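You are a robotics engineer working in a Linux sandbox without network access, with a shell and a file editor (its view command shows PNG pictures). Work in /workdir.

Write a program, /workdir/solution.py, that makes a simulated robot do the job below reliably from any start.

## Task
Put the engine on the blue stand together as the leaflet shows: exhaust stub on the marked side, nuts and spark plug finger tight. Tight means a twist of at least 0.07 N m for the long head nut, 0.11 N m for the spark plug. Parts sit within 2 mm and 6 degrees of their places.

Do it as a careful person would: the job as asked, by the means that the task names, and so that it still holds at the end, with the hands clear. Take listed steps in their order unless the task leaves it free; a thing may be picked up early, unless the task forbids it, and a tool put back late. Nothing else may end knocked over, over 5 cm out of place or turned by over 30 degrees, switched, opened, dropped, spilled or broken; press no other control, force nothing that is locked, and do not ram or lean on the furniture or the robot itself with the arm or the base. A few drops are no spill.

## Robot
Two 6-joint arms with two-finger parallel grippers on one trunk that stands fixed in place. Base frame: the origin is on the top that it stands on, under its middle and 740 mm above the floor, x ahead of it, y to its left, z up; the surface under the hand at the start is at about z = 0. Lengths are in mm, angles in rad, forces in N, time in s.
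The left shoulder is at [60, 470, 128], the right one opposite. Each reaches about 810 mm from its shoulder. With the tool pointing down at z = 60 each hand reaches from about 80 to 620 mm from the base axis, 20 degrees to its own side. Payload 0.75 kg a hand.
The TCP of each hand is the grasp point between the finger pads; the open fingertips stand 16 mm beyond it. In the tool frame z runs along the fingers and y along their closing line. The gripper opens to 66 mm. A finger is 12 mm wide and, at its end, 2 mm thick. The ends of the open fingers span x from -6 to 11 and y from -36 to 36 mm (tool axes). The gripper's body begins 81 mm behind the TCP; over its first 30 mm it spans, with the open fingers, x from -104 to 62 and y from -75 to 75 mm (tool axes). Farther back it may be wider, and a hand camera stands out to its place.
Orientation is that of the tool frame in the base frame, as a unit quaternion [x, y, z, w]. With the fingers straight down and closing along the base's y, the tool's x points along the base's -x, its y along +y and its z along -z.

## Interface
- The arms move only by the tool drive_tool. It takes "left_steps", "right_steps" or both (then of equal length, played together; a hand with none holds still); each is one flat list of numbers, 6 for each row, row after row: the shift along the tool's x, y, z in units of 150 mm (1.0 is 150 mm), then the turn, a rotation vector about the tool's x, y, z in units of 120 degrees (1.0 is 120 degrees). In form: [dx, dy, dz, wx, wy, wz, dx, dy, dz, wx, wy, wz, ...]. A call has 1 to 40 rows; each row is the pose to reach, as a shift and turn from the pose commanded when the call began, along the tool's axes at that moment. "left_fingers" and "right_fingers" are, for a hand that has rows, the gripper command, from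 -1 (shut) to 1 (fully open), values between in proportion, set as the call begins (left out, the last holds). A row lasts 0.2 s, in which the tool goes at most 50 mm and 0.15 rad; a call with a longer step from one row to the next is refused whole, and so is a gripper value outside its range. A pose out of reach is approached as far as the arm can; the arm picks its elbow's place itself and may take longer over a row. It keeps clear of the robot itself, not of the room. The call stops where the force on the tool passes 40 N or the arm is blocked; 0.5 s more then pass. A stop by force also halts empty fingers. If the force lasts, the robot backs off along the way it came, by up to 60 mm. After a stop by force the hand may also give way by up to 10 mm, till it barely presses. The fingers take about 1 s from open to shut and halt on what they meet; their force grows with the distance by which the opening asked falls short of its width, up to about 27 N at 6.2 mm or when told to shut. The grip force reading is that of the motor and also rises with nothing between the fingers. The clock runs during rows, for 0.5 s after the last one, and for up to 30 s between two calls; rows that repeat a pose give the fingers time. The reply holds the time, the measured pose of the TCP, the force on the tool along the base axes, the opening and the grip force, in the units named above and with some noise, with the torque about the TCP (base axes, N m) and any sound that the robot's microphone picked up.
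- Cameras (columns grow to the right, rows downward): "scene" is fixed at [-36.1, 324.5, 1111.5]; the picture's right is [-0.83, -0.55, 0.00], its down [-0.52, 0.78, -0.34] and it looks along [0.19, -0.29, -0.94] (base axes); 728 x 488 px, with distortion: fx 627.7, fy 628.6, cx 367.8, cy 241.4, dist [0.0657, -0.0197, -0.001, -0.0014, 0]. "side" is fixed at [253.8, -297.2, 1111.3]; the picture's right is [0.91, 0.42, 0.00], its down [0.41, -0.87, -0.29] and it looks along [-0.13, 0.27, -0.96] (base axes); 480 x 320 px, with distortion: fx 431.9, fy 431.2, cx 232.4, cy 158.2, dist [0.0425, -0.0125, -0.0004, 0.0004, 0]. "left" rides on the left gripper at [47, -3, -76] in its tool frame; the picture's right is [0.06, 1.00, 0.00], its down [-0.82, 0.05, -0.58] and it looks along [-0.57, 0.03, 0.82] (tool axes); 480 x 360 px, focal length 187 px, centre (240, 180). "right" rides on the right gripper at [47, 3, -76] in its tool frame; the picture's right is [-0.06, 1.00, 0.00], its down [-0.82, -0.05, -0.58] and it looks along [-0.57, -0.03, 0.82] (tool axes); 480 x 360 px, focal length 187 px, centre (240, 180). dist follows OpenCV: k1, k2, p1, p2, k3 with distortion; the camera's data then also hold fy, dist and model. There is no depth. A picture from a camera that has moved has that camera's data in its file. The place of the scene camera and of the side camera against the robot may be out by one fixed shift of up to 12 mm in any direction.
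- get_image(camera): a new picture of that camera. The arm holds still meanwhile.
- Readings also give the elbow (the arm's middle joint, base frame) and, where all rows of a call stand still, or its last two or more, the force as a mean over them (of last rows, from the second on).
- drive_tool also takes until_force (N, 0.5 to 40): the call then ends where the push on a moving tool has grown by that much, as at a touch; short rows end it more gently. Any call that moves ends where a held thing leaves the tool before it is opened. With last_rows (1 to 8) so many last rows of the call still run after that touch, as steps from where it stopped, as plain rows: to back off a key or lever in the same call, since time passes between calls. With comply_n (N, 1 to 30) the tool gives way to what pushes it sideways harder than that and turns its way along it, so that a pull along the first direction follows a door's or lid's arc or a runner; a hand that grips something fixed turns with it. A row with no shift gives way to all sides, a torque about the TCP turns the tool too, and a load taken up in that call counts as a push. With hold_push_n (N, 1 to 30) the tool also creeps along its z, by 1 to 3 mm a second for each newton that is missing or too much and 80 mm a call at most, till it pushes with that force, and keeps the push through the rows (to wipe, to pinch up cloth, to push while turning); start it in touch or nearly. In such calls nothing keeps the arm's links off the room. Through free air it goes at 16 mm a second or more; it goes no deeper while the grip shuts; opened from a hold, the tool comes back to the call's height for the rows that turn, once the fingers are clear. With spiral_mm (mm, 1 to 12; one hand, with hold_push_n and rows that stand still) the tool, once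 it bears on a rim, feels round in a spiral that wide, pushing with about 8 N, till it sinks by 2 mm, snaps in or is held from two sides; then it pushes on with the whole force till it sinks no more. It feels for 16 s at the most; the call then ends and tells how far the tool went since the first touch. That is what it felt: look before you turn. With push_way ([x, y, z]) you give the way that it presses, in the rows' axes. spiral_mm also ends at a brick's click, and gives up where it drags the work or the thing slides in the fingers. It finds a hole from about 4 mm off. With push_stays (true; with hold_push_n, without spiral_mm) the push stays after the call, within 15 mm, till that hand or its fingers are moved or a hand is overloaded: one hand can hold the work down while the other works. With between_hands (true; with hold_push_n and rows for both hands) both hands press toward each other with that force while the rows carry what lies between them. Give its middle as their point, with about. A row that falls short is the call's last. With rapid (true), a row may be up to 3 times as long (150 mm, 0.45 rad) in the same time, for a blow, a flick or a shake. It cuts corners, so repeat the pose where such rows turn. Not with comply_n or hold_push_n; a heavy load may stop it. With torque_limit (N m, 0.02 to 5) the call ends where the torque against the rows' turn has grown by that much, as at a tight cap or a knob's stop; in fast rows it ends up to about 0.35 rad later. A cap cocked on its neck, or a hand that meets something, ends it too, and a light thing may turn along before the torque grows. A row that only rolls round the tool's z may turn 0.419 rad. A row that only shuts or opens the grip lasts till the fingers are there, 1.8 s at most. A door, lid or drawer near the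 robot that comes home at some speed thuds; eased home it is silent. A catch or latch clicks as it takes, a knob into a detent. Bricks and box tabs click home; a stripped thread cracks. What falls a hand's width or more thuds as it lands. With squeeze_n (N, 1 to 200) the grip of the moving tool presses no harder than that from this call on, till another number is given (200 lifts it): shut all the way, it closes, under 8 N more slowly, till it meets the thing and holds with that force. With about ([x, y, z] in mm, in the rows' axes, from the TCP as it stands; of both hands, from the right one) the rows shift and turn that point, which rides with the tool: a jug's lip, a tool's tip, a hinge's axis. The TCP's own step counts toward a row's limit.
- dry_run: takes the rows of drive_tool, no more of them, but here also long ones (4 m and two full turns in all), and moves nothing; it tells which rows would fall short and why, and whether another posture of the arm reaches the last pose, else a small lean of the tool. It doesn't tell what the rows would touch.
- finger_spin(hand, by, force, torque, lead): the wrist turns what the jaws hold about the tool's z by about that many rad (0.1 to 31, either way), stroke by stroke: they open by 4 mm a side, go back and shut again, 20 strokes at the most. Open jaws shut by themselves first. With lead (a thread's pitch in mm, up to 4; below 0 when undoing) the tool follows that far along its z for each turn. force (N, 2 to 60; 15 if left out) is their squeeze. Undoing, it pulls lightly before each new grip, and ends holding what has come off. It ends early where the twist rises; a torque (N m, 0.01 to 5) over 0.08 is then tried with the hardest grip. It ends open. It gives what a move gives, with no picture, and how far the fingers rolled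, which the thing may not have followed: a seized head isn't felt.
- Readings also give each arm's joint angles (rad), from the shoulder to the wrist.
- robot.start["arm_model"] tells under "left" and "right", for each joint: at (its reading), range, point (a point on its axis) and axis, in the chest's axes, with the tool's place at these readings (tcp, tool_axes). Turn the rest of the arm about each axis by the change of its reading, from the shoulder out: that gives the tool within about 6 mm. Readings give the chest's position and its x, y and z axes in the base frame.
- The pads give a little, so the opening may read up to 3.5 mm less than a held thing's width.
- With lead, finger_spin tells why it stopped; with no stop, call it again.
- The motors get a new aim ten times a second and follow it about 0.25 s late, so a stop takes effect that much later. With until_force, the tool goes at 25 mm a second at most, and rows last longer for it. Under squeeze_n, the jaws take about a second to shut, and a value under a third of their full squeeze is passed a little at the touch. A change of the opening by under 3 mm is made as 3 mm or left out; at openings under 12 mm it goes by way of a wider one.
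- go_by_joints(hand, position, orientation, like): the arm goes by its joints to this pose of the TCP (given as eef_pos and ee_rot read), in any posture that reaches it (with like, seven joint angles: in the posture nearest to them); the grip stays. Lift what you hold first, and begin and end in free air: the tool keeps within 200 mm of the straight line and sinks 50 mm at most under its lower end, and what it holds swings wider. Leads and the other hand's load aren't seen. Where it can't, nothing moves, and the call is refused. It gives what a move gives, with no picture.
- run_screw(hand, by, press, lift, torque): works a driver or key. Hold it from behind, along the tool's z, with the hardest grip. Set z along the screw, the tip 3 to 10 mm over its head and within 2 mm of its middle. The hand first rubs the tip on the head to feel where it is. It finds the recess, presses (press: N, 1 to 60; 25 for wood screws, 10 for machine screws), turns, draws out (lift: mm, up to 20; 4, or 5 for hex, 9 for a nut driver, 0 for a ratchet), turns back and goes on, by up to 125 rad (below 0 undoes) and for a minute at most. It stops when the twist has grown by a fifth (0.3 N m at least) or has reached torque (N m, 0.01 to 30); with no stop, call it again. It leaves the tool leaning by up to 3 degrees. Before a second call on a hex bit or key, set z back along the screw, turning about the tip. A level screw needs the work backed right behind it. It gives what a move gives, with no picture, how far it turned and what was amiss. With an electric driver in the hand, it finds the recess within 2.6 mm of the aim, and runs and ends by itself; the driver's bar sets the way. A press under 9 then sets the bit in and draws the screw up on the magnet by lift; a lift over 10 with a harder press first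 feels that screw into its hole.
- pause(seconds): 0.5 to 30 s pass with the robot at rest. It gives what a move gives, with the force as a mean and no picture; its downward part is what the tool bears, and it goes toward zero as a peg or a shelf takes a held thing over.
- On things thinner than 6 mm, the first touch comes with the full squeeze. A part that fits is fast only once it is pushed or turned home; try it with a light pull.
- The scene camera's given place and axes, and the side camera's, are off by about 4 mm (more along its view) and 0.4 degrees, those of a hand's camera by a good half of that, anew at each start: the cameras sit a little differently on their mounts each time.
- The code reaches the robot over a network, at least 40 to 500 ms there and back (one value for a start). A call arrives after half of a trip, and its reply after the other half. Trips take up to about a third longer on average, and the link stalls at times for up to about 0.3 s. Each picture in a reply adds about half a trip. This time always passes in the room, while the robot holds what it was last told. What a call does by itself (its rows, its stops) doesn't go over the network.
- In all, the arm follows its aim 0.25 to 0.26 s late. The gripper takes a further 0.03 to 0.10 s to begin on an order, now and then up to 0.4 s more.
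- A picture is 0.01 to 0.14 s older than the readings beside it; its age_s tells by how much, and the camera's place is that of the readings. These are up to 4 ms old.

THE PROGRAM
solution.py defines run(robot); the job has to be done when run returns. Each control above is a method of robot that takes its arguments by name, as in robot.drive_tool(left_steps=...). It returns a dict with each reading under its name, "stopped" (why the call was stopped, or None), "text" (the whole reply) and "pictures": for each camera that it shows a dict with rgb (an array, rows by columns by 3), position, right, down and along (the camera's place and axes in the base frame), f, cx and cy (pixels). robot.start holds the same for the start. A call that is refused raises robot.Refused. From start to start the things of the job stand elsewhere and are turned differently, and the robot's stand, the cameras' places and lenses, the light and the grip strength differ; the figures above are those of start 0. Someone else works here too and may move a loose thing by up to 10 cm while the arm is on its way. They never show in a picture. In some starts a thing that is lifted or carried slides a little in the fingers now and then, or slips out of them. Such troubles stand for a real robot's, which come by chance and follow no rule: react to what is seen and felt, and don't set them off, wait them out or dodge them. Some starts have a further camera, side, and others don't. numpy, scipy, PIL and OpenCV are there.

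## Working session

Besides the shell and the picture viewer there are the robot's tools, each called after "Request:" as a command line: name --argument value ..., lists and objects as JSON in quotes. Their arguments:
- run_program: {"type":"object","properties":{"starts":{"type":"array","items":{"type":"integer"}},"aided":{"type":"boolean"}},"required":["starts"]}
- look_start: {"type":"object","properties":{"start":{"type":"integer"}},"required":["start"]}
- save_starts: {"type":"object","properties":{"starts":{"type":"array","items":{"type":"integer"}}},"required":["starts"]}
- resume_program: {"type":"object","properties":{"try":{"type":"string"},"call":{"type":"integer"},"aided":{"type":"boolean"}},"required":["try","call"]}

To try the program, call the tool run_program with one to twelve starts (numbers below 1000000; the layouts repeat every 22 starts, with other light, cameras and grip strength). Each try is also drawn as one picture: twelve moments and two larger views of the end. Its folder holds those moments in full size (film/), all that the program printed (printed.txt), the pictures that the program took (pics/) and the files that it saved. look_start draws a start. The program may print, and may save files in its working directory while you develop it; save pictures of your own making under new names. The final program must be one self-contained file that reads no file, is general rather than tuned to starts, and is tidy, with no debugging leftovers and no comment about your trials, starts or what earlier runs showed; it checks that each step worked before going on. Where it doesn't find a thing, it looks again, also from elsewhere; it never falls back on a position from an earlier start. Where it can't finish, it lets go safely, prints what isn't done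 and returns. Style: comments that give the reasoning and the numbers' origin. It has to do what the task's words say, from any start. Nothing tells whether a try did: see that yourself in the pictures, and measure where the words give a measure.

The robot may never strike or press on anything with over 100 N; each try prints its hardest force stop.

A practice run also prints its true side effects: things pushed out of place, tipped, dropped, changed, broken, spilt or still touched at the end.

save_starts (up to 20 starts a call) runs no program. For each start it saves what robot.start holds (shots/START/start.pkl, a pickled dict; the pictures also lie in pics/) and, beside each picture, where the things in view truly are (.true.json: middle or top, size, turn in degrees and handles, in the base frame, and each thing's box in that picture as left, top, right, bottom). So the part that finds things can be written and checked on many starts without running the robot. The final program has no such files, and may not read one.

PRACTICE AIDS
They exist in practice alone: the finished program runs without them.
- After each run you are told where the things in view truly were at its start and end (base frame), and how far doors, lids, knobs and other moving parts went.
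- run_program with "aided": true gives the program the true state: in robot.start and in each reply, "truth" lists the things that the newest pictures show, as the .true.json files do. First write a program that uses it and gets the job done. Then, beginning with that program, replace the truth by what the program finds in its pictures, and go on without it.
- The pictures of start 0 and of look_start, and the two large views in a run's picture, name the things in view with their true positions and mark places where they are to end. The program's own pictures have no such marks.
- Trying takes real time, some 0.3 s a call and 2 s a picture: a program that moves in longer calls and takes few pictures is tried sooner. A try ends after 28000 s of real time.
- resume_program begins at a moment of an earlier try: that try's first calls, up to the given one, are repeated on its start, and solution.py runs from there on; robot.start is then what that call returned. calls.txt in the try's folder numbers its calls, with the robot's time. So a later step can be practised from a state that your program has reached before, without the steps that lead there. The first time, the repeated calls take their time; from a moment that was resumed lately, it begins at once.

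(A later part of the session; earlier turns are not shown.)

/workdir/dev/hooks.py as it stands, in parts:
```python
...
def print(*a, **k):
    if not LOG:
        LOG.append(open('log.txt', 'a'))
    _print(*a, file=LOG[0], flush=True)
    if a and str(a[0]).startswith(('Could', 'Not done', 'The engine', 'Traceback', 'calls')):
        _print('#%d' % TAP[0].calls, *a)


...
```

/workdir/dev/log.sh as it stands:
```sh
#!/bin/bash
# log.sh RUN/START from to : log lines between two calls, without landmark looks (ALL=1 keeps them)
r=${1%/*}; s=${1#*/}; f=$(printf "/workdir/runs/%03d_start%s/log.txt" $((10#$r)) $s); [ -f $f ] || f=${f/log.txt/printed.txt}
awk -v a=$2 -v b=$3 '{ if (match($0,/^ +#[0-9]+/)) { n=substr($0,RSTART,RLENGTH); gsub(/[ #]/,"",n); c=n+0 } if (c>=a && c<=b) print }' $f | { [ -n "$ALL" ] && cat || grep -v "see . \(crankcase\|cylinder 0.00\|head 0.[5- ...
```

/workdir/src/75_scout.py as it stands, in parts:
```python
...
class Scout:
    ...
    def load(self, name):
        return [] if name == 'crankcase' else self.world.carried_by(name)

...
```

```bash
cd /workdir; for s in 332 331 342 350; do echo "=== $s"; awk '/mark screw nut 11/,/mark screw nut 12/' runs/037_start$s/log.txt | grep -E "stance|stroke|tighten|twist|see . nut|stopped|fingers 0.0" | sed 's/  */ /g; s/\[ /[/g; s/; the commanded.*//' | cut -c1-150 | tail -n 28; done
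```

```text
=== 332
 #568 see l nut 7 0.87 moved [0.03 -0.03 0.07 -0.06 0.11 0.12]
 #570 see l nut 7 0.86 moved [0.01 -0.04 0.17 0.14 0.05 0.1 ]
 #571 t1023 l fingers 0.0 -> 10.1 force 33.2 moved [0.2 0.5 0.4]
 tighten idle 0.048 [0. 0. 0. 0.01 0.04 0.04 0.06 0.05 0.05 0.05 0.03 0.02 0.03 0.03 0.08] 10.2
 #585 see l nut 7 0.81 moved [0. -0.04 0.16 -0.03 0.1 -10.63]
 twist 0.042 height -0.36
 #587 see l nut 7 0.78 moved [-0. 0.05 0.21 -0.14 0.09 -0.15]
 #588 t1040 l fingers 0.0 -> 10.7 force 11.7 moved [-0.1 -0.6 0.9]
 #589 drive_tool: {'torque_limit': 0.10300000000000001} stopped in row 24 (left hand): the torque grew by the amount asked
 stroke 228 twist 0.05 width 8.9 True
 #591 see l nut 7 0.45 moved [-0.01 0.03 0.03 -0.01 0.09 12.33]
 #593 see l nut 7 0.80 moved [0.02 0.07 0.19 0.03 0.01 0.04]
 #601 see l nut 7 0.84 moved [-0.03 -0.02 0.15 -0.05 -0.01 0.36]
 #602 t1064 l fingers 0.0 -> 10.1 force 32.3 moved [1.2 -0.9 -0.2]
 tighten idle 0.033 [0. 0. 0. -0.01 0.04 0.04 0.05 0.04 0.03 0.04 0.05 0.02 0.02 0.04 0.06] 10.2
 #616 see l nut 7 0.87 moved [0.01 -0.05 0.18 0.18 0.01 -11.33]
 twist 0.036 height -0.38
 #617 t1079 l fingers 0.0 -> 10.8 force 6.2 moved [0.4 -1.2 1.8]
 #618 drive_tool: {'torque_limit': 0.10300000000000001} stopped in row 24 (left hand): the torque grew by the amount asked
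 stroke 217 twist 0.09 width 9.4 True
 #620 see l nut 7 0.62 moved [0.03 0.04 0.17 0.01 0.04 5.22]
 #622 see l nut 7 0.55 moved [0.01 -0.05 0.17 0.07 0.11 -1.21]
 #630 see l nut 7 0.79 moved [-0.03 -0.02 0.03 -0.28 0.27 22.56]
 #632 see l nut 7 0.82 moved [-0.06 0. -0.01 -0.01 -0.1 -0.13]
 #633 t1106 l fingers 0.0 -> 10.3 force 33.1 moved [-0.2 1.2 0.1]
 tighten idle 0.037 [0. 0. 0. 0.02 0.04 0.05 0.03 0.04 0.03 0.08 0.02 0.06 0.11 0.1 0.08] 10.1
 #647 see l nut 7 0.88 moved [0.01 -0.03 0.13 0.05 -0.01 -9.5 ]
 twist 0.091 height -0.57
=== 331
 stroke 300 twist -0.03 width 10.2 False
 #526 see l nut 8 0.89 moved [-0.02 -0.05 -0.1 0.05 -0.07 0.61]
 #527 t1155 l fingers 0.0 -> 10.2 force 33.7 moved [-0.3 -0.1 0.2]
 stroke 299 twist -0.08 width 10.2 False
 #531 see l nut 8 0.89 moved [0.09 0.01 0.25 -0. 0.17 -0.55]
 #533 see l nut 8 0.89 moved [-0.02 0.08 -0.16 -0.17 -0.09 -0.32]
 #534 t1171 l fingers 0.0 -> 9.9 force 32.8 moved [-0.2 -0.3 -0.2]
 stroke 301 twist -0.08 width 10.2 False
 #538 see l nut 8 0.86 moved [-0.02 -0.02 0.13 0.08 -0.06 -0.38]
 #540 see l nut 8 0.88 moved [-0.03 0.02 0. -0.02 0.04 0.05]
 #541 t1187 l fingers 0.0 -> 9.9 force 33.1 moved [-0.1 -0.6 0.2]
 stroke 299 twist -0.03 width 10.2 False
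 #545 see l nut 8 0.89 moved [0.06 -0.17 -0.01 0.22 0.02 -0.7 ]
 #546 t1204 l fingers 0.0 -> 9.9 force 32.6 moved [-0.4 0.3 0.2]
 stroke 300 twist -0.04 width 10.2 False
 #550 see l nut 8 0.84 moved [0. 0.07 0.12 0.08 0.1 -0. ]
 #552 see l nut 8 0.83 moved [0.01 0.04 0.03 -0.06 0.14 -0.23]
 #553 t1225 l fingers 0.0 -> 9.9 force 32.6 moved [0.8 -0.6 -1. ]
 #554 drive_tool: {'torque_limit': 0.06300000000000001} stopped in row 7 (left hand): the torque grew by the amount asked
 stroke 61 twist 0.06 width 10.2 True
 #556 see l nut 8 0.88 moved [0.06 -0.05 -0.04 0.02 0.14 0.2 ]
 #558 see l nut 8 0.86 moved [-0.09 0.02 0.1 -0.1 -0.06 0.3 ]
 #564 see l nut 8 0.87 moved [0.02 -0. -0.09 -0.07 0.09 -0.19]
 #566 see l nut 8 0.86 moved [-0.06 0.06 -0.05 -0.14 0.01 0.1 ]
 #567 t1247 l fingers 0.0 -> 10.2 force 32.8 moved [-1.2 0.6 -0.4]
 tighten idle 0.041 [0. 0. 0. -0. 0.05 0.05 0.03 0.06 0.09 0.08 0.02 0.04 0.12 0.1 0.11] 10.2
 #581 see l nut 8 0.88 moved [0.08 -0.03 -0.01 0.06 0.03 -8.56]
 twist 0.093 height -0.70
=== 342
 stroke 300 twist -0.05 width 11.3 False
 #508 see l nut 7 0.83 moved [-0.04 -0.03 0.01 0.1 -0.15 -0.99]
 #509 t912 l fingers 0.0 -> 10.8 force 2.3 moved [-1.2 0. 0.5]
 stroke 300 twist -0.06 width 11.3 False
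 #513 see l nut 7 0.81 moved [0.02 0.03 0.01 0.02 0.02 0.8 ]
 #515 see l nut 7 0.85 moved [-0.02 0.02 0.02 -0.01 0.01 -0.16]
 #516 t924 l fingers 0.0 -> 10.6 force 9.6 moved [0.3 0. 0.5]
 stroke 300 twist -0.02 width 11.3 False
 #520 see l nut 7 0.82 moved [0.03 0.06 0.09 -0.19 -0.01 -1.93]
 #522 see l nut 7 0.79 moved [-0.01 -0.08 -0.12 0.24 -0.11 0.05]
 #523 t935 l fingers 0.0 -> 10.8 force 3.2 moved [0.7 0.5 0.3]
 stroke 298 twist -0.01 width 11.5 False
 #527 see l nut 7 0.80 moved [-0.01 -0.01 0.01 -0.12 -0.04 -1.59]
 #529 see l nut 7 0.79 moved [-0.02 0.01 0.02 0.03 -0.09 -0.09]
 #530 t952 l fingers 0.0 -> 10.8 force 9.3 moved [0.2 -0.5 -0.1]
 stroke 298 twist -0.06 width 11.5 False
 #534 see l nut 7 0.78 moved [-0.01 -0.01 0.15 -0.03 0.06 -0.62]
 #535 t967 l fingers 0.0 -> 10.6 force 9.8 moved [-0.2 0.1 0.1]
 #536 drive_tool: {'torque_limit': 0.10300000000000001} stopped in row 23 (left hand): the held thing left the tool
 stroke 218 twist 0.06 width 0.0 True
 #538 see l nut 7 0.66 moved [-0.02 -0.09 0.54 0.09 -0.01 -17.98]
 #540 see l nut 7 0.58 moved [-0.04 0.08 0.19 -0.05 -0.11 2.58]
 #548 see l nut 7 0.62 moved [0.1 -0.14 -0.36 0.3 0.1 0.79]
 #550 see l nut 7 0.63 moved [0.05 -0.07 -0.04 0.16 0.02 0.66]
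 #551 t992 l fingers 0.0 -> 11.3 force 20.2 moved [0.3 0.9 0. ]
 tighten idle 0.041 [0. 0. 0. 0.01 0.03 0.03 -0. 0.06 0.08 0.11 0.08 0.07 0.12 0.09 0.12] 11.3
 #565 see l nut 7 0.82 moved [0. -0.03 0.16 -0.06 0.09 0.55]
 twist 0.098 height -0.94
=== 350
 #499 t934 r fingers 0.0 -> 10.4 force 19.9 moved [0.8 -1.3 -0.2]
 stroke 299 twist -0.04 width 10.4 False
 #503 see r nut 6 0.84 moved [0.02 -0.05 -0.09 0.05 -0.01 -0.23]
 #505 see r nut 6 0.85 moved [0.01 0.02 0.09 -0. 0.09 -0.03]
 #506 t946 r fingers 0.0 -> 10.4 force 20.1 moved [-0. 0.1 0.1]
 stroke 299 twist -0.05 width 10.4 False
 #510 see r nut 6 0.85 moved [0.04 -0.03 -0. 0.05 0.02 -0.3 ]
 #511 t958 r fingers 0.0 -> 10.4 force 20.0 moved [0.3 -0.3 0.1]
 stroke 299 twist -0.09 width 10.4 False
 #515 see r nut 6 0.86 moved [-0.01 -0.06 0.02 0.09 0.03 -0.37]
 #517 see r nut 6 0.84 moved [-0.04 0.15 0.11 -0.22 -0.07 -0.23]
 #518 t972 r fingers 0.0 -> 10.4 force 19.8 moved [-0.2 0.2 1. ]
 stroke 300 twist -0.09 width 10.4 False
 #522 see r nut 6 0.84 moved [0. 0. 0.15 0.11 -0.06 0.15]
 #523 t986 r fingers 0.0 -> 10.4 force 19.8 moved [-0.1 -0.7 -0.4]
 stroke 300 twist -0.09 width 10.4 False
 #527 see r nut 6 0.86 moved [-0.01 0.02 -0.07 -0.04 -0.03 -1.4 ]
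 #528 t999 r fingers 0.0 -> 10.4 force 20.2 moved [0.6 -0.9 -0.1]
 #529 drive_tool: {'torque_limit': 0.06300000000000001} stopped in row 10 (right hand): the torque grew by the amount asked
 stroke 87 twist 0.14 width 10.4 True
 #531 see r nut 6 0.82 moved [0.13 -0. -0.07 -0.21 0.31 1.93]
 #533 see r nut 6 0.72 moved [0.01 -0.03 0. -0.03 -0.06 0.27]
 #539 see r nut 6 0.73 moved [0.02 0.02 0.04 -0.05 -0.07 -0.24]
 #541 see r nut 6 0.76 moved [-0.01 0. -0.01 -0.02 -0.15 0.07]
 #542 t1017 r fingers 0.0 -> 10.4 force 20.2 moved [-0.4 -0.4 0.1]
 tighten idle 0.050 [0. 0. 0. 0. 0.06 0.06 0.06 0.09 0.05 0.15 0.12 0.08 0.13 0.09 0.11] 10.4
 #556 see r nut 6 0.73 moved [0.05 0.08 0.11 -0.21 0.17 -6.78]
 twist 0.102 height -0.20
```

```bash
cd /workdir; cat src/40_arm.py; python3 - <<'EOF'
import pickle,numpy as np
np.set_printoptions(suppress=True,precision=2,linewidth=200)
L=pickle.load(open('runs/037_start345/calls.pkl','rb'))
for n,name,kw,r in L:
    if 552<=n<=560 and name!='get_image': print(n,name,{k:(len(v)//6 if 'steps' in k else v) for k,v in kw.items()},np.array(r['left_eef_pos']),np.degrees(r['left_joint angles']),r['left_contact_force'],r['left_torque'],r['left_grip_width'])
EOF
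```

```text
# ------------------------------------------------------------------ the arms
# Link sizes and joint ranges are those of robot.start["arm_model"].

SIDES = {'left': -1, 'right': 1}
DOWN = turn('y', 180)
UPPER_ARM, FOREARM, HAND = math.hypot(60, 300), 300., 200.
ELBOW_BEND = math.degrees(math.atan2(60, 300))
# The robot won't swing an arm past 76.3 degrees toward its mast. The other limits leave room for the
# lead against friction and keep off the stretched elbow and the straight wrist.
LOWEST = np.array([-60, -95, 22, -170, 10, -173])
HIGHEST = np.array([75.6, 66, 174, 170, 124.5, 173])


def links(side, q):
    """Elbow and tool frames at the joint angles q."""
    s = SIDES[side]
    elbow = shift(60, -470 * s, 128) @ turn('z', s * q[0]) @ turn('y', q[1]) @ shift(60, 0, 300) @ turn('y', q[2] - 90)
    wrist = elbow @ shift(FOREARM) @ turn('x', s * q[3]) @ turn('y', q[4]) @ turn('x', s * q[5])
    return elbow, wrist @ shift(HAND) @ turn('y', 90)


def joints(side, T):
    """The joint angles for a tool pose, elbow up; out of reach they give a stretched elbow."""
    s = SIDES[side]
    w = T[:3, 3] - HAND * T[:3, 2] - (60, -470 * s, 128)
    bend = math.acos(np.clip((w @ w - UPPER_ARM ** 2 - FOREARM ** 2) / (2 * UPPER_ARM * FOREARM), -1, 1))
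    rise = math.atan2(math.hypot(w[0], w[1]), w[2]) - math.atan2(FOREARM * math.sin(bend), UPPER_ARM + FOREARM * math.cos(bend))
    swing, rise, bend = np.degrees([math.atan2(w[1], w[0]), rise, bend])
    M = (turn('z', swing) @ turn('y', rise + bend - 90)).T[:3, :3] @ (T @ turn('y', -90))[:3, :3]
    wrist = np.degrees([s * math.atan2(M[1, 0], -M[2, 0]), math.acos(np.clip(M[0, 0], -1, 1)), s * math.atan2(M[0, 1], M[0, 2])])
    return np.r_[s * swing, rise - ELBOW_BEND, bend + ELBOW_BEND, wrist]


def slack(q):
    """Degrees to the nearest limit."""
    return float(min((q - LOWEST).min(), (HIGHEST - q).min()))


def paced(side, path, mm=34., degrees=5.7):
    """A path of joint angles cut into rows of even length, without its start."""
    path = np.vstack([np.linspace(a, b, 2 + int(abs(b - a).max() / 3), endpoint=False) for a, b in zip(path, path[1:])] + [path[-1]])
    tools = [links(side, q)[1] for q in path]
    rows = np.cumsum([0] + [max(np.divide(gap(a, b), (mm, degrees))) + 1e-9 for a, b in zip(tools, tools[1:])])
    marks = np.linspace(0, rows[-1], 1 + math.ceil(rows[-1]))[1:]
    return np.stack([np.interp(marks, rows, joint) for joint in path.T], 1)


def burden(q):
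    """Shoulder and elbow sag and rub in step with the levers of what they carry; 1 at middle reach."""
    upper, fore = np.radians([q[1], q[1] + q[2]])
    reach = 60 * math.cos(upper) + 300 * math.sin(upper) + FOREARM * math.sin(fore)
    return np.array([1, max(.4, (reach + 40) / 370), max(.5, math.sin(fore)), 1, 1, 1])


def jacobian(side, q):
    """The tool's twist in the base frame for one degree of each joint."""
    back = inv(links(side, q)[1])
    return np.stack([untwist(links(side, q + step)[1] @ back) / 1e-3 for step in np.eye(6) * 1e-3], 1)


class Arm:
    """One arm as its motors know it.

    A joint comes to rest at its aim, plus a sag, less its friction in the way
    that it last moved. The rows count from the robot's own aim, which it never
    tells and which a stop changes. A Kalman filter learns all three from each
    move through free air.
    """

    # In degrees, from stepping the joints to and fro: the mean sag, how far it varies with the posture,
    # and how the joints scatter from call to call.
    SAG = np.array([0, .95, .6, 0, 0, 0])
    SAG_SPREAD = np.array([.15, .25, .25, .15, .2, .2])
    SCATTER = np.array([.1, .12, .16, .15, .17, .17])

    def __init__(self, robot, side):
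        self.robot, self.side, self.squeeze = robot, side, 200
        self.read(robot.start)
        self.sag, self.friction = self.SAG, np.array([.3, .5, .42, .12, .1, .25])
        self.doubt = np.diag(np.r_[self.SAG_SPREAD, [.1] * 6, [0] * 6] ** 2)
        self.halt(.3)

    def read(self, reply):
        def get(name):
            return reply[self.side + '_' + name]
        self.reply, self.stopped = reply, reply['stopped'] or 'out of reach' in reply['text'] and 'out of reach'
        tool = pose(get('eef_pos'), Rotation.from_quat(get('ee_rot')).as_matrix())
        self.q, self.width, self.force = joints(self.side, tool), get('grip_width'), np.array(get('contact_force'))
        self.twist = float(tool[:3, 2] @ get('torque'))

    def aim_for(self, q):
        return q - burden(q) * (self.sag - self.friction * self.way)

    def halt(self, degrees=.8):
        """A stop moves the robot's own aim to about where the arm is."""
        self.way, self.odd = np.zeros(6), False
        self.aim = self.aim_for(self.q)
        self.doubt[12:] = self.doubt[:, 12:] = 0
        self.distrust(degrees)

    def distrust(self, degrees):
        ways = jacobian(self.side, self.q) * degrees
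        self.doubt[12:, 12:] += ways @ ways.T

    def send(self, aims, **options):
        """Drive through the aims, 20 rows a call so that no turn nears half a circle."""
        aims = np.vstack([paced(self.side, step, 45, 8) for step in zip([self.aim, *aims], aims)])
        for k in range(0, len(aims), 20):
            back = inv(links(self.side, self.aim)[1])
            rows = [untwist(back @ links(self.side, a)[1]) / spread(150, 120) for a in aims[k:k + 20]]
            self.read(self.robot.drive_tool(**{self.side + '_steps': np.ravel(rows).tolist()}, **options))
            self.aim = aims[k:k + 20][-1]
            if self.stopped:
                self.halt()
                return False
        return True

    def drive(self, rows, dwell=1, free=True, **options):
        """Follow rows of joint readings; free says that nothing is expected to hold the arm back."""
        start, passed, aims = self.q, self.q, []
        for row in rows:
            # A joint changes its way once it has to go back by more than the readings' grain.
            moves = abs(row - passed) > .05
            self.way = np.where(moves, np.sign(row - passed), self.way)
            passed = np.where(moves, row, passed)
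            aims.append(self.aim_for(row))
        done = self.send(np.array(aims + aims[-1:] * dwell), **options)
        if done and free:
            self.learn(rows[-1], abs(rows[-1] - start).max())
        return done

    def learn(self, goal, travel):
        keep = math.exp(-.02 - travel / 100)
        self.sag = self.SAG + keep * (self.sag - self.SAG)
        self.doubt[:6] *= keep
        self.doubt[:, :6] *= keep
        self.doubt[:12, :12] += np.diag(np.r_[(1 - keep ** 2) * self.SAG_SPREAD ** 2, [min(.04, .002 * travel) ** 2] * 6])
        load, miss = burden(goal), self.q - self.aim - burden(goal) * (self.sag - self.friction * self.way)
        H = np.hstack([np.diag(load), np.diag(-load * self.way), np.linalg.inv(jacobian(self.side, self.aim))])
        # Near the stretched elbow, half a millimetre of reach is a large turn of three joints.
        stretch = np.array([0, .06, .12, 0, .06, 0]) / math.sin(math.radians(goal[2] - ELBOW_BEND) / 2)
        noise = np.diag(self.SCATTER ** 2 + stretch ** 2 + (self.way == 0) * (load * self.friction) ** 2)
        if miss @ np.linalg.solve(H @ self.doubt @ H.T + noise, miss) > 40:
            # Once, on a short way, the hand may have met something; else the robot's aim lies elsewhere.
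            if travel < 15 and not self.odd:
                self.odd = True
                return
            self.distrust(abs(miss).max() / 2)
        gain = self.doubt @ H.T @ np.linalg.inv(H @ self.doubt @ H.T + noise)
        step, self.doubt, self.odd = gain @ miss, self.doubt - gain @ H @ self.doubt, False
        self.doubt = (self.doubt + self.doubt.T) / 2
        self.sag, self.friction = self.sag + step[:6], np.clip(self.friction + step[6:12], 0, 1.2)
        self.aim = self.aim + H[:, 12:] @ step[12:]

    def gripping(self):
        return self.reply[self.side + '_grasp_force'] > 5

    def fingers(self, width, relax=False, squeeze=200):
        """The command runs from -1 (shut) to 1 (66 mm); a squeeze of 200 N means no limit.

        With relax, the joints drop their lead against friction, which would make them creep when shaken.
        """
        options = {self.side + '_fingers': float(np.clip(width / 33 - 1, -1, 1))}
        if squeeze != self.squeeze:
            options['squeeze_n'] = self.squeeze = squeeze
        if relax:
            self.way = np.zeros(6)
        self.send([self.aim_for(self.q) if relax else self.aim], **options)

    def roll(self, degrees, pace=23., **options):
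        """Turn the tool about its own z with the last joint alone, which may go 24 degrees a row."""
        steps = np.linspace(0, degrees, 1 + math.ceil(abs(degrees) / pace))[1:]
        rows = [(0, 0, 0, 0, 0, step / 120) for step in [*steps, degrees]]
        before, sign = self.q[5], SIDES[self.side]
        self.read(self.robot.drive_tool(**{self.side + '_steps': np.ravel(rows).tolist()}, **options))
        self.way[5], self.aim = np.sign(degrees) * sign, self.aim + np.eye(6)[5] * degrees * sign
        if self.stopped:
            self.halt()
        return (self.q[5] - before) * sign
552 drive_tool {'left_steps': 2} [173.9  -7.9 234.1] [ 74.89  25.1    0.    53.8    4.18  96.6  117.63] [-0.8, 5.9, -2.3] [-0.06, -0.01, -0.1] 20.2
554 drive_tool {'left_steps': 1, 'left_fingers': -1.0, 'squeeze_n': 9} [173.9  -8.2 233.8] [ 74.89  25.1    0.    53.8    4.18  96.49 117.63] [2.5, -7.3, 1.0] [0.03, -0.05, 0.05] 11.0
555 drive_tool {'left_steps': 30, 'torque_limit': 0.10300000000000001} [175.  -14.5 234.3] [  75.     24.98    0.     53.97    4.13   94.42 -169.82] [3.1, -13.4, -0.7] [-0.08, -0.1, 0.11] 9.7
556 drive_tool {'left_steps': 1, 'left_fingers': -0.3939393939393939, 'squeeze_n': 200} [176.3 -13.1 233.9] [  74.89   24.98    0.     53.97    4.01   94.82 -169.82] [1.3, -0.8, -0.3] [0.05, 0.01, -0.04] 19.6
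557 drive_tool {'left_steps': 15} [174.8   4.  233.8] [74.48 24.18  0.   55.12  3.9  98.49  9.91] [-0.1, 0.3, 1.0] [-0.04, 0.0, 0.04] 19.6
559 drive_tool {'left_steps': 6} [154.4  -1.  234.6] [ 76.72  24.18   0.    55.12   4.93  98.38 103.42] [-6.3, -4.3, -1.5] [0.11, -0.01, -0.26] 20.5
560 drive_tool {'left_steps': 7} [181.1  -5.5 230.6] [ 73.91  27.5    0.    50.42   4.53 100.5  106.23] [-2.1, 5.1, -3.1] [-0.05, 0.02, -0.04] 19.6
```

```bash
cd /workdir; python3 - <<'EOF'
import pickle,numpy as np,glob
np.set_printoptions(suppress=True,precision=2,linewidth=200)
D=[]
for f in sorted(glob.glob('runs/03[67]_start*/calls.pkl')):
    L=[l for l in pickle.load(open(f,'rb')) if l[1]=='drive_tool']
    for i,(n,name,kw,r) in enumerate(L):
        if 'torque_limit' in kw:
            s='left' if 'left_steps' in kw else 'right'
            a=np.array(L[i-1][3][s+'_eef_pos']); b=np.array(L[i+1][3][s+'_eef_pos']); d=np.hypot(*(b-a)[:2]); D.append(d)
            F=np.linalg.norm(L[i+2][3][s+'_contact_force'])
            if d>2.6: print(f[5:17],n,s,'%.1f'%d,r[s+'_grip_width'],'lim %.3f'%kw['torque_limit'],(r['stopped'] or '')[25:60],'| next F %.0f'%F, L[i+2][3]['stopped'])
print(len(D),np.percentile(D,[50,90,99]))
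EOF
```

```text
036_start312 537 left 12.3 0.0 lim 0.103 and): the held thing left the tool; | next F 2 None
036_start319 548 left 11.7 0.0 lim 0.103 and): the held thing left the tool; | next F 2 None
036_start327 697 right 4.1 13.2 lim 0.103  | next F 1 None
036_start327 704 right 4.8 12.0 lim 0.103 and): the torque grew by the amount | next F 1 None
036_start327 785 right 5.2 12.6 lim 0.103 hand): the torque grew by the amoun | next F 10 None
037_start332 554 left 7.4 9.2 lim 0.103 and): the torque grew by the amount | next F 3 None
037_start332 589 left 6.7 8.9 lim 0.103 and): the torque grew by the amount | next F 5 None
037_start332 618 left 5.0 9.4 lim 0.103 and): the torque grew by the amount | next F 5 None
037_start342 536 left 12.0 0.0 lim 0.103 and): the held thing left the tool; | next F 1 None
037_start345 520 left 12.9 0.0 lim 0.103 and): the held thing left the tool; | next F 3 None
037_start345 555 left 5.5 9.7 lim 0.103  | next F 1 stopped in row 11 (left hand): the force on the tool passed its limit at 48 N (the readings are from after the stop); the commanded pose is now the measured one
037_start345 585 left 2.7 11.4 lim 0.103  | next F 2 None
850 [0.72 1.51 4.95]
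```

```bash
cd /workdir; W=170 bash dev/log.sh 37/349 110 215 | grep -v -E "^ #[0-9]+ t[0-9]+ . n" | cut -c1-170 | head -120
```

```text
 #112 see l left 0.52 moved [0. 0. 0. 0. 0. 0.]
 #112 see l cylinder 0.72 moved [-0.21 -0.09 0.68 0.08 0.05 0.13]
 #112 see l stub 0.79 moved [0.06 0.01 0.07 -0.01 0.03 0.]
 stub 0 [np.float64(0.7947646790438745), 0.0]
plan cylinder left crankcase [0. 0. -9.75] lean 0 drop 0.0 merit 2.89 slant 35 35 (0, 33, 78)
 #113 t223 l fingers 38.0 -> 38.4 force 0.1 moved [0. -0.3 0.1]
 #117 see l cylinder 0.74 moved [1.3 -0.08 0.44 -0.01 -0.1 0.19]
 #119 see l left 0.49 moved [0. 0. 0. 0. 0. 0.]
 #119 see l cylinder 0.86 moved [0.47 0.82 0.07 0.07 -0.03 0.32]
 #121 see l left 0.57 moved [0. 0. 0. 0. 0. 0.]
 #121 see l cylinder 0.84 moved [-0.11 0.4 -0.1 -0.02 0.02 -0.02]
take miss [0.07 1.68 0.55]
 #122 t245 l fingers 0.0 -> 30.1 force 33.2 moved [0.2 -0.3 0.1]
 #123 see l left 0.53 moved [0. 0. 0. 0. 0. 0.]
 #123 see l cylinder 0.81 moved [-0.04 0.04 0.22 -0.48 0.09 -0.23]
 #124 drive_tool: {} stopped in row 6 (left hand): the held thing left the tool | 
Could not put on a cylinder: the cylinder is not where it was.
== trouble Lost('the cylinder is not where it was') call 124 File "solution.py", line 2752, in g
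 sure = fitting.run()

 #127 t249 l fingers 20.0 -> 19.8 force 0.0 moved [-0.3 0.3 -0.1]
== mark find cylinder call 127 t 249.0 real 631 cpu 67 00:09:34
 blot cylinder scene camera [210.33 194.87 0.]
 reckon edges 0.70 [(519, np.float64(0.7), 1), (519, np.float64(0.7), 0), (497, np.float64(0.66), 1), (497, np.float64(0.66), 1), (497, np.float64(0.66), 1)]
 inspect cylinder [210.33 194.87 0.] 3 True (array([180.04, 170.02, 40.84]), 0.5285862930485463)
 #137 see l cylinder 0.79 moved [1.01 -0.29 0.81 0.01 0.05 -0.18]
== mark fit cylinder 3 call 137 t 268.8 real 704 cpu 96 00:10:46
 #139 see l cylinder 0.77 moved [-0.61 0.97 -0.66 -0.03 0.1 0.17]
 #139 see l stub 0.60 moved [0.04 -0.05 -0.26 0.03 0.01 0.01]
 stub 0 [np.float64(0.6033438395577697), 0.0]
plan cylinder right crankcase [0. 0. -9.75] lean 0 drop 0.0 merit 2.93 slant 35 35 (0, 33, 78)
 #142 see s cylinder 0.88 moved [-0.32 -0.13 0.12 -0.02 0.03 -0.]
 #142 see s cylinder 0.92 moved [-0.03 0.16 0.1 0.02 -0.01 -0.02]
 #143 t303 r fingers 38.0 -> 38.4 force 0.0 moved [-0.8 -2.4 5.2]
 #146 see r cylinder 0.94 moved [-3.15 -0.84 1.65 -0.04 0.26 -0.12]
 #148 see r cylinder 0.81 moved [-0.37 -0.62 1.03 -0.16 0.11 0.13]
 #150 see r cylinder 0.71 moved [-0.18 -0.26 0.05 -0.1 0.01 -0.05]
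take miss [-1.45 0.9 -0.35]
 #151 t316 r fingers 0.0 -> 29.4 force 32.9 moved [-2.4 1.1 0.1]
 #152 see r right 0.57 moved [0. 0. 0. 0. 0. 0.]
 #152 see r cylinder 0.71 moved [0. -0.02 0.15 -0.58 0.09 1.2]
 #154 see r cylinder 0.66 moved [-2.74 0.7 -0.53 0.73 1.38 -1.33]
 #156 see r cylinder 0.69 moved [-1.28 0.18 -0.37 0.31 0.93 -0.14]
 #159 see r cylinder 0.69 moved [-0.15 0.01 -0.04 0.05 0.12 -0.04]
over [1.29 -2.17 1.35]
 #162 see r cylinder 0.70 moved [-0.19 0.03 -0.06 0.04 0.14 -0.03]
over [1.37 -0.2 3.7]
 #164 see r right 0.58 moved [0. 0. 0. 0. 0. 0.]
 #164 see r cylinder 0.70 moved [-0.3 0.05 -0.07 0.06 0.23 -0.08]
after [-0.24 -0.04 -7.46] [1.7 4.5 -2.]
 #166 see r right 0.59 moved [0. 0. 0. 0. 0. 0.]
 #166 see r cylinder 0.70 moved [-0.15 -0.03 -0.03 -0.01 0.1 -0.06]
lower 64.08755694538841 [0.89 -0.52 64.23] [0.6 3.3 -2.7]
 #168 see r cylinder 0.70 moved [0.27 -0.08 0.05 -0.05 -0.23 -0.09]
lower 34.22575241269979 [-0.82 -0.57 33.69] [1.4 -0.2 -1.8]
 #170 see r right 0.59 moved [0. 0. 0. 0. 0. 0.]
 #170 see r cylinder 0.69 moved [-0.01 -0.02 -0.14 -0.06 0.06 0.2]
lower 3.6918426806121403 [-0.44 -0.1 9.18] [-1.6 -4.3 9.]
 #172 see r right 0.59 moved [0. 0. 0. 0. 0. 0.]
 #172 see r cylinder 0.67 moved [0.36 0.05 -0.07 0.01 -0.24 0.17]
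lower 0.0 [-0.48 0.25 8.89] [-0.5 -8. 11.]
 #174 see r right 0.58 moved [0. 0. 0. 0. 0. 0.]
 #174 see r cylinder 0.67 moved [0.7 0.11 -0.14 0.06 -0.49 0.21]
wiggle [-0.46 0.26 9.01] [-2.4 -12. 8.3]
 #176 see r right 0.58 moved [0. 0. 0. 0. 0. 0.]
 #176 see r cylinder 0.66 moved [0.23 -0.07 0. -0.07 -0.19 0.05]
lower 0.0 [-0.54 0.01 8.93] [0.2 -7.6 12.9]
 #178 see r right 0.58 moved [0. 0. 0. 0. 0. 0.]
 #178 see r cylinder 0.66 moved [0.89 0.2 -0.14 0.14 -0.64 0.14]
wiggle [-0.34 0.24 8.92] [-1.3 -11.5 8.9]
 #180 see r right 0.58 moved [0. 0. 0. 0. 0. 0.]
 #180 see r cylinder 0.67 moved [-0.03 0.05 -0.09 0.03 0.04 0.11]
lower 0.0 [-0.35 0.53 8.93] [-1.7 -8.6 14.4]
 #182 see r right 0.57 moved [0. 0. 0. 0. 0. 0.]
 #182 see r cylinder 0.67 moved [1.04 -0.23 -0.01 -0.18 -0.76 0.19]
wiggle [-0.51 0.65 8.67] [-2.6 -10.9 8.9]
 #183 t374 r fingers 38.0 -> 38.7 force 0.0 moved [0.4 0.6 -1.]
 #184 see r cylinder 0.59 moved [-0.28 -0.32 7.41 0.49 -0.26 -0.05]
 #187 see r cylinder 0.94 moved [0.03 0.16 -0.03 -0.01 0.02 -0.01]
clear [-0.28 0.26 7.31] 0.9365654938283935
Could not put on a cylinder: the cylinder is not where it was.
== trouble Lost('the cylinder is not where it was') call 187 File "solution.py", line 2599, in work

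 #190 t380 r fingers 38.7 -> 38.7 force 0.2 moved [0.1 0.4 0.4]
== mark find cylinder call 190 t 379.9 real 955 cpu 116 00:14:57
 #192 see r cylinder 0.83 moved [-0.3 -0.09 6.99 0.65 -0.32 0.08]
 confirm cylinder crankcase [np.float64(0.8302381262974889)] [151.84 -28.59 114.98]
 #195 see l cylinder 0.63 moved [0.68 0.92 2.89 0.65 -0.79 -0.35]
 confirm cylinder crankcase [np.float64(0.8302381262974889), np.float64(0.6295097318488637)] [152.64 -29.23 117.9]
== mark fit cylinder 3 call 195 t 391.5 real 973 cpu 119 00:15:16
plan cylinder right crankcase [0. 0. -9.75] lean 0 drop 0.0 merit 3.45 slant 19 20 (0, 33, 78)
 #200 t401 r fingers 38.0 -> 38.7 force 0.0 moved [-1.5 -0.7 0.1]
 #202 see r cylinder 0.77 moved [0.85 0.52 -0.93 -0.01 0.26 0.14]
 #204 see r cylinder 0.78 moved [0.04 0.05 -0.17 -0.02 0.08 0.04]
 #206 see r cylinder 0.78 moved [-0.44 -0.25 -0.28 0.01 0.04 0.03]
take miss [0.66 -0.68 2.48]
 #209 see r cylinder 0.80 moved [0.17 0.29 0. -0. 0.05 -0.05]
 #211 see r cylinder 0.79 moved [-0.02 -0.21 0.02 0.01 0.03 -0.06]
take miss [-0.11 -0. 0.57]
 #212 t418 r fingers 0.0 -> 25.9 force 33.2 moved [0.2 -0.1 -1.2]
 #213 see r cylinder 0.79 moved [0.37 0.13 -0.03 -0.05 -0.34 -0.63]
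 #215 see r cylinder 0.78 moved [-3.81 0.02 -0.36 0.04 2.85 0.05]
```

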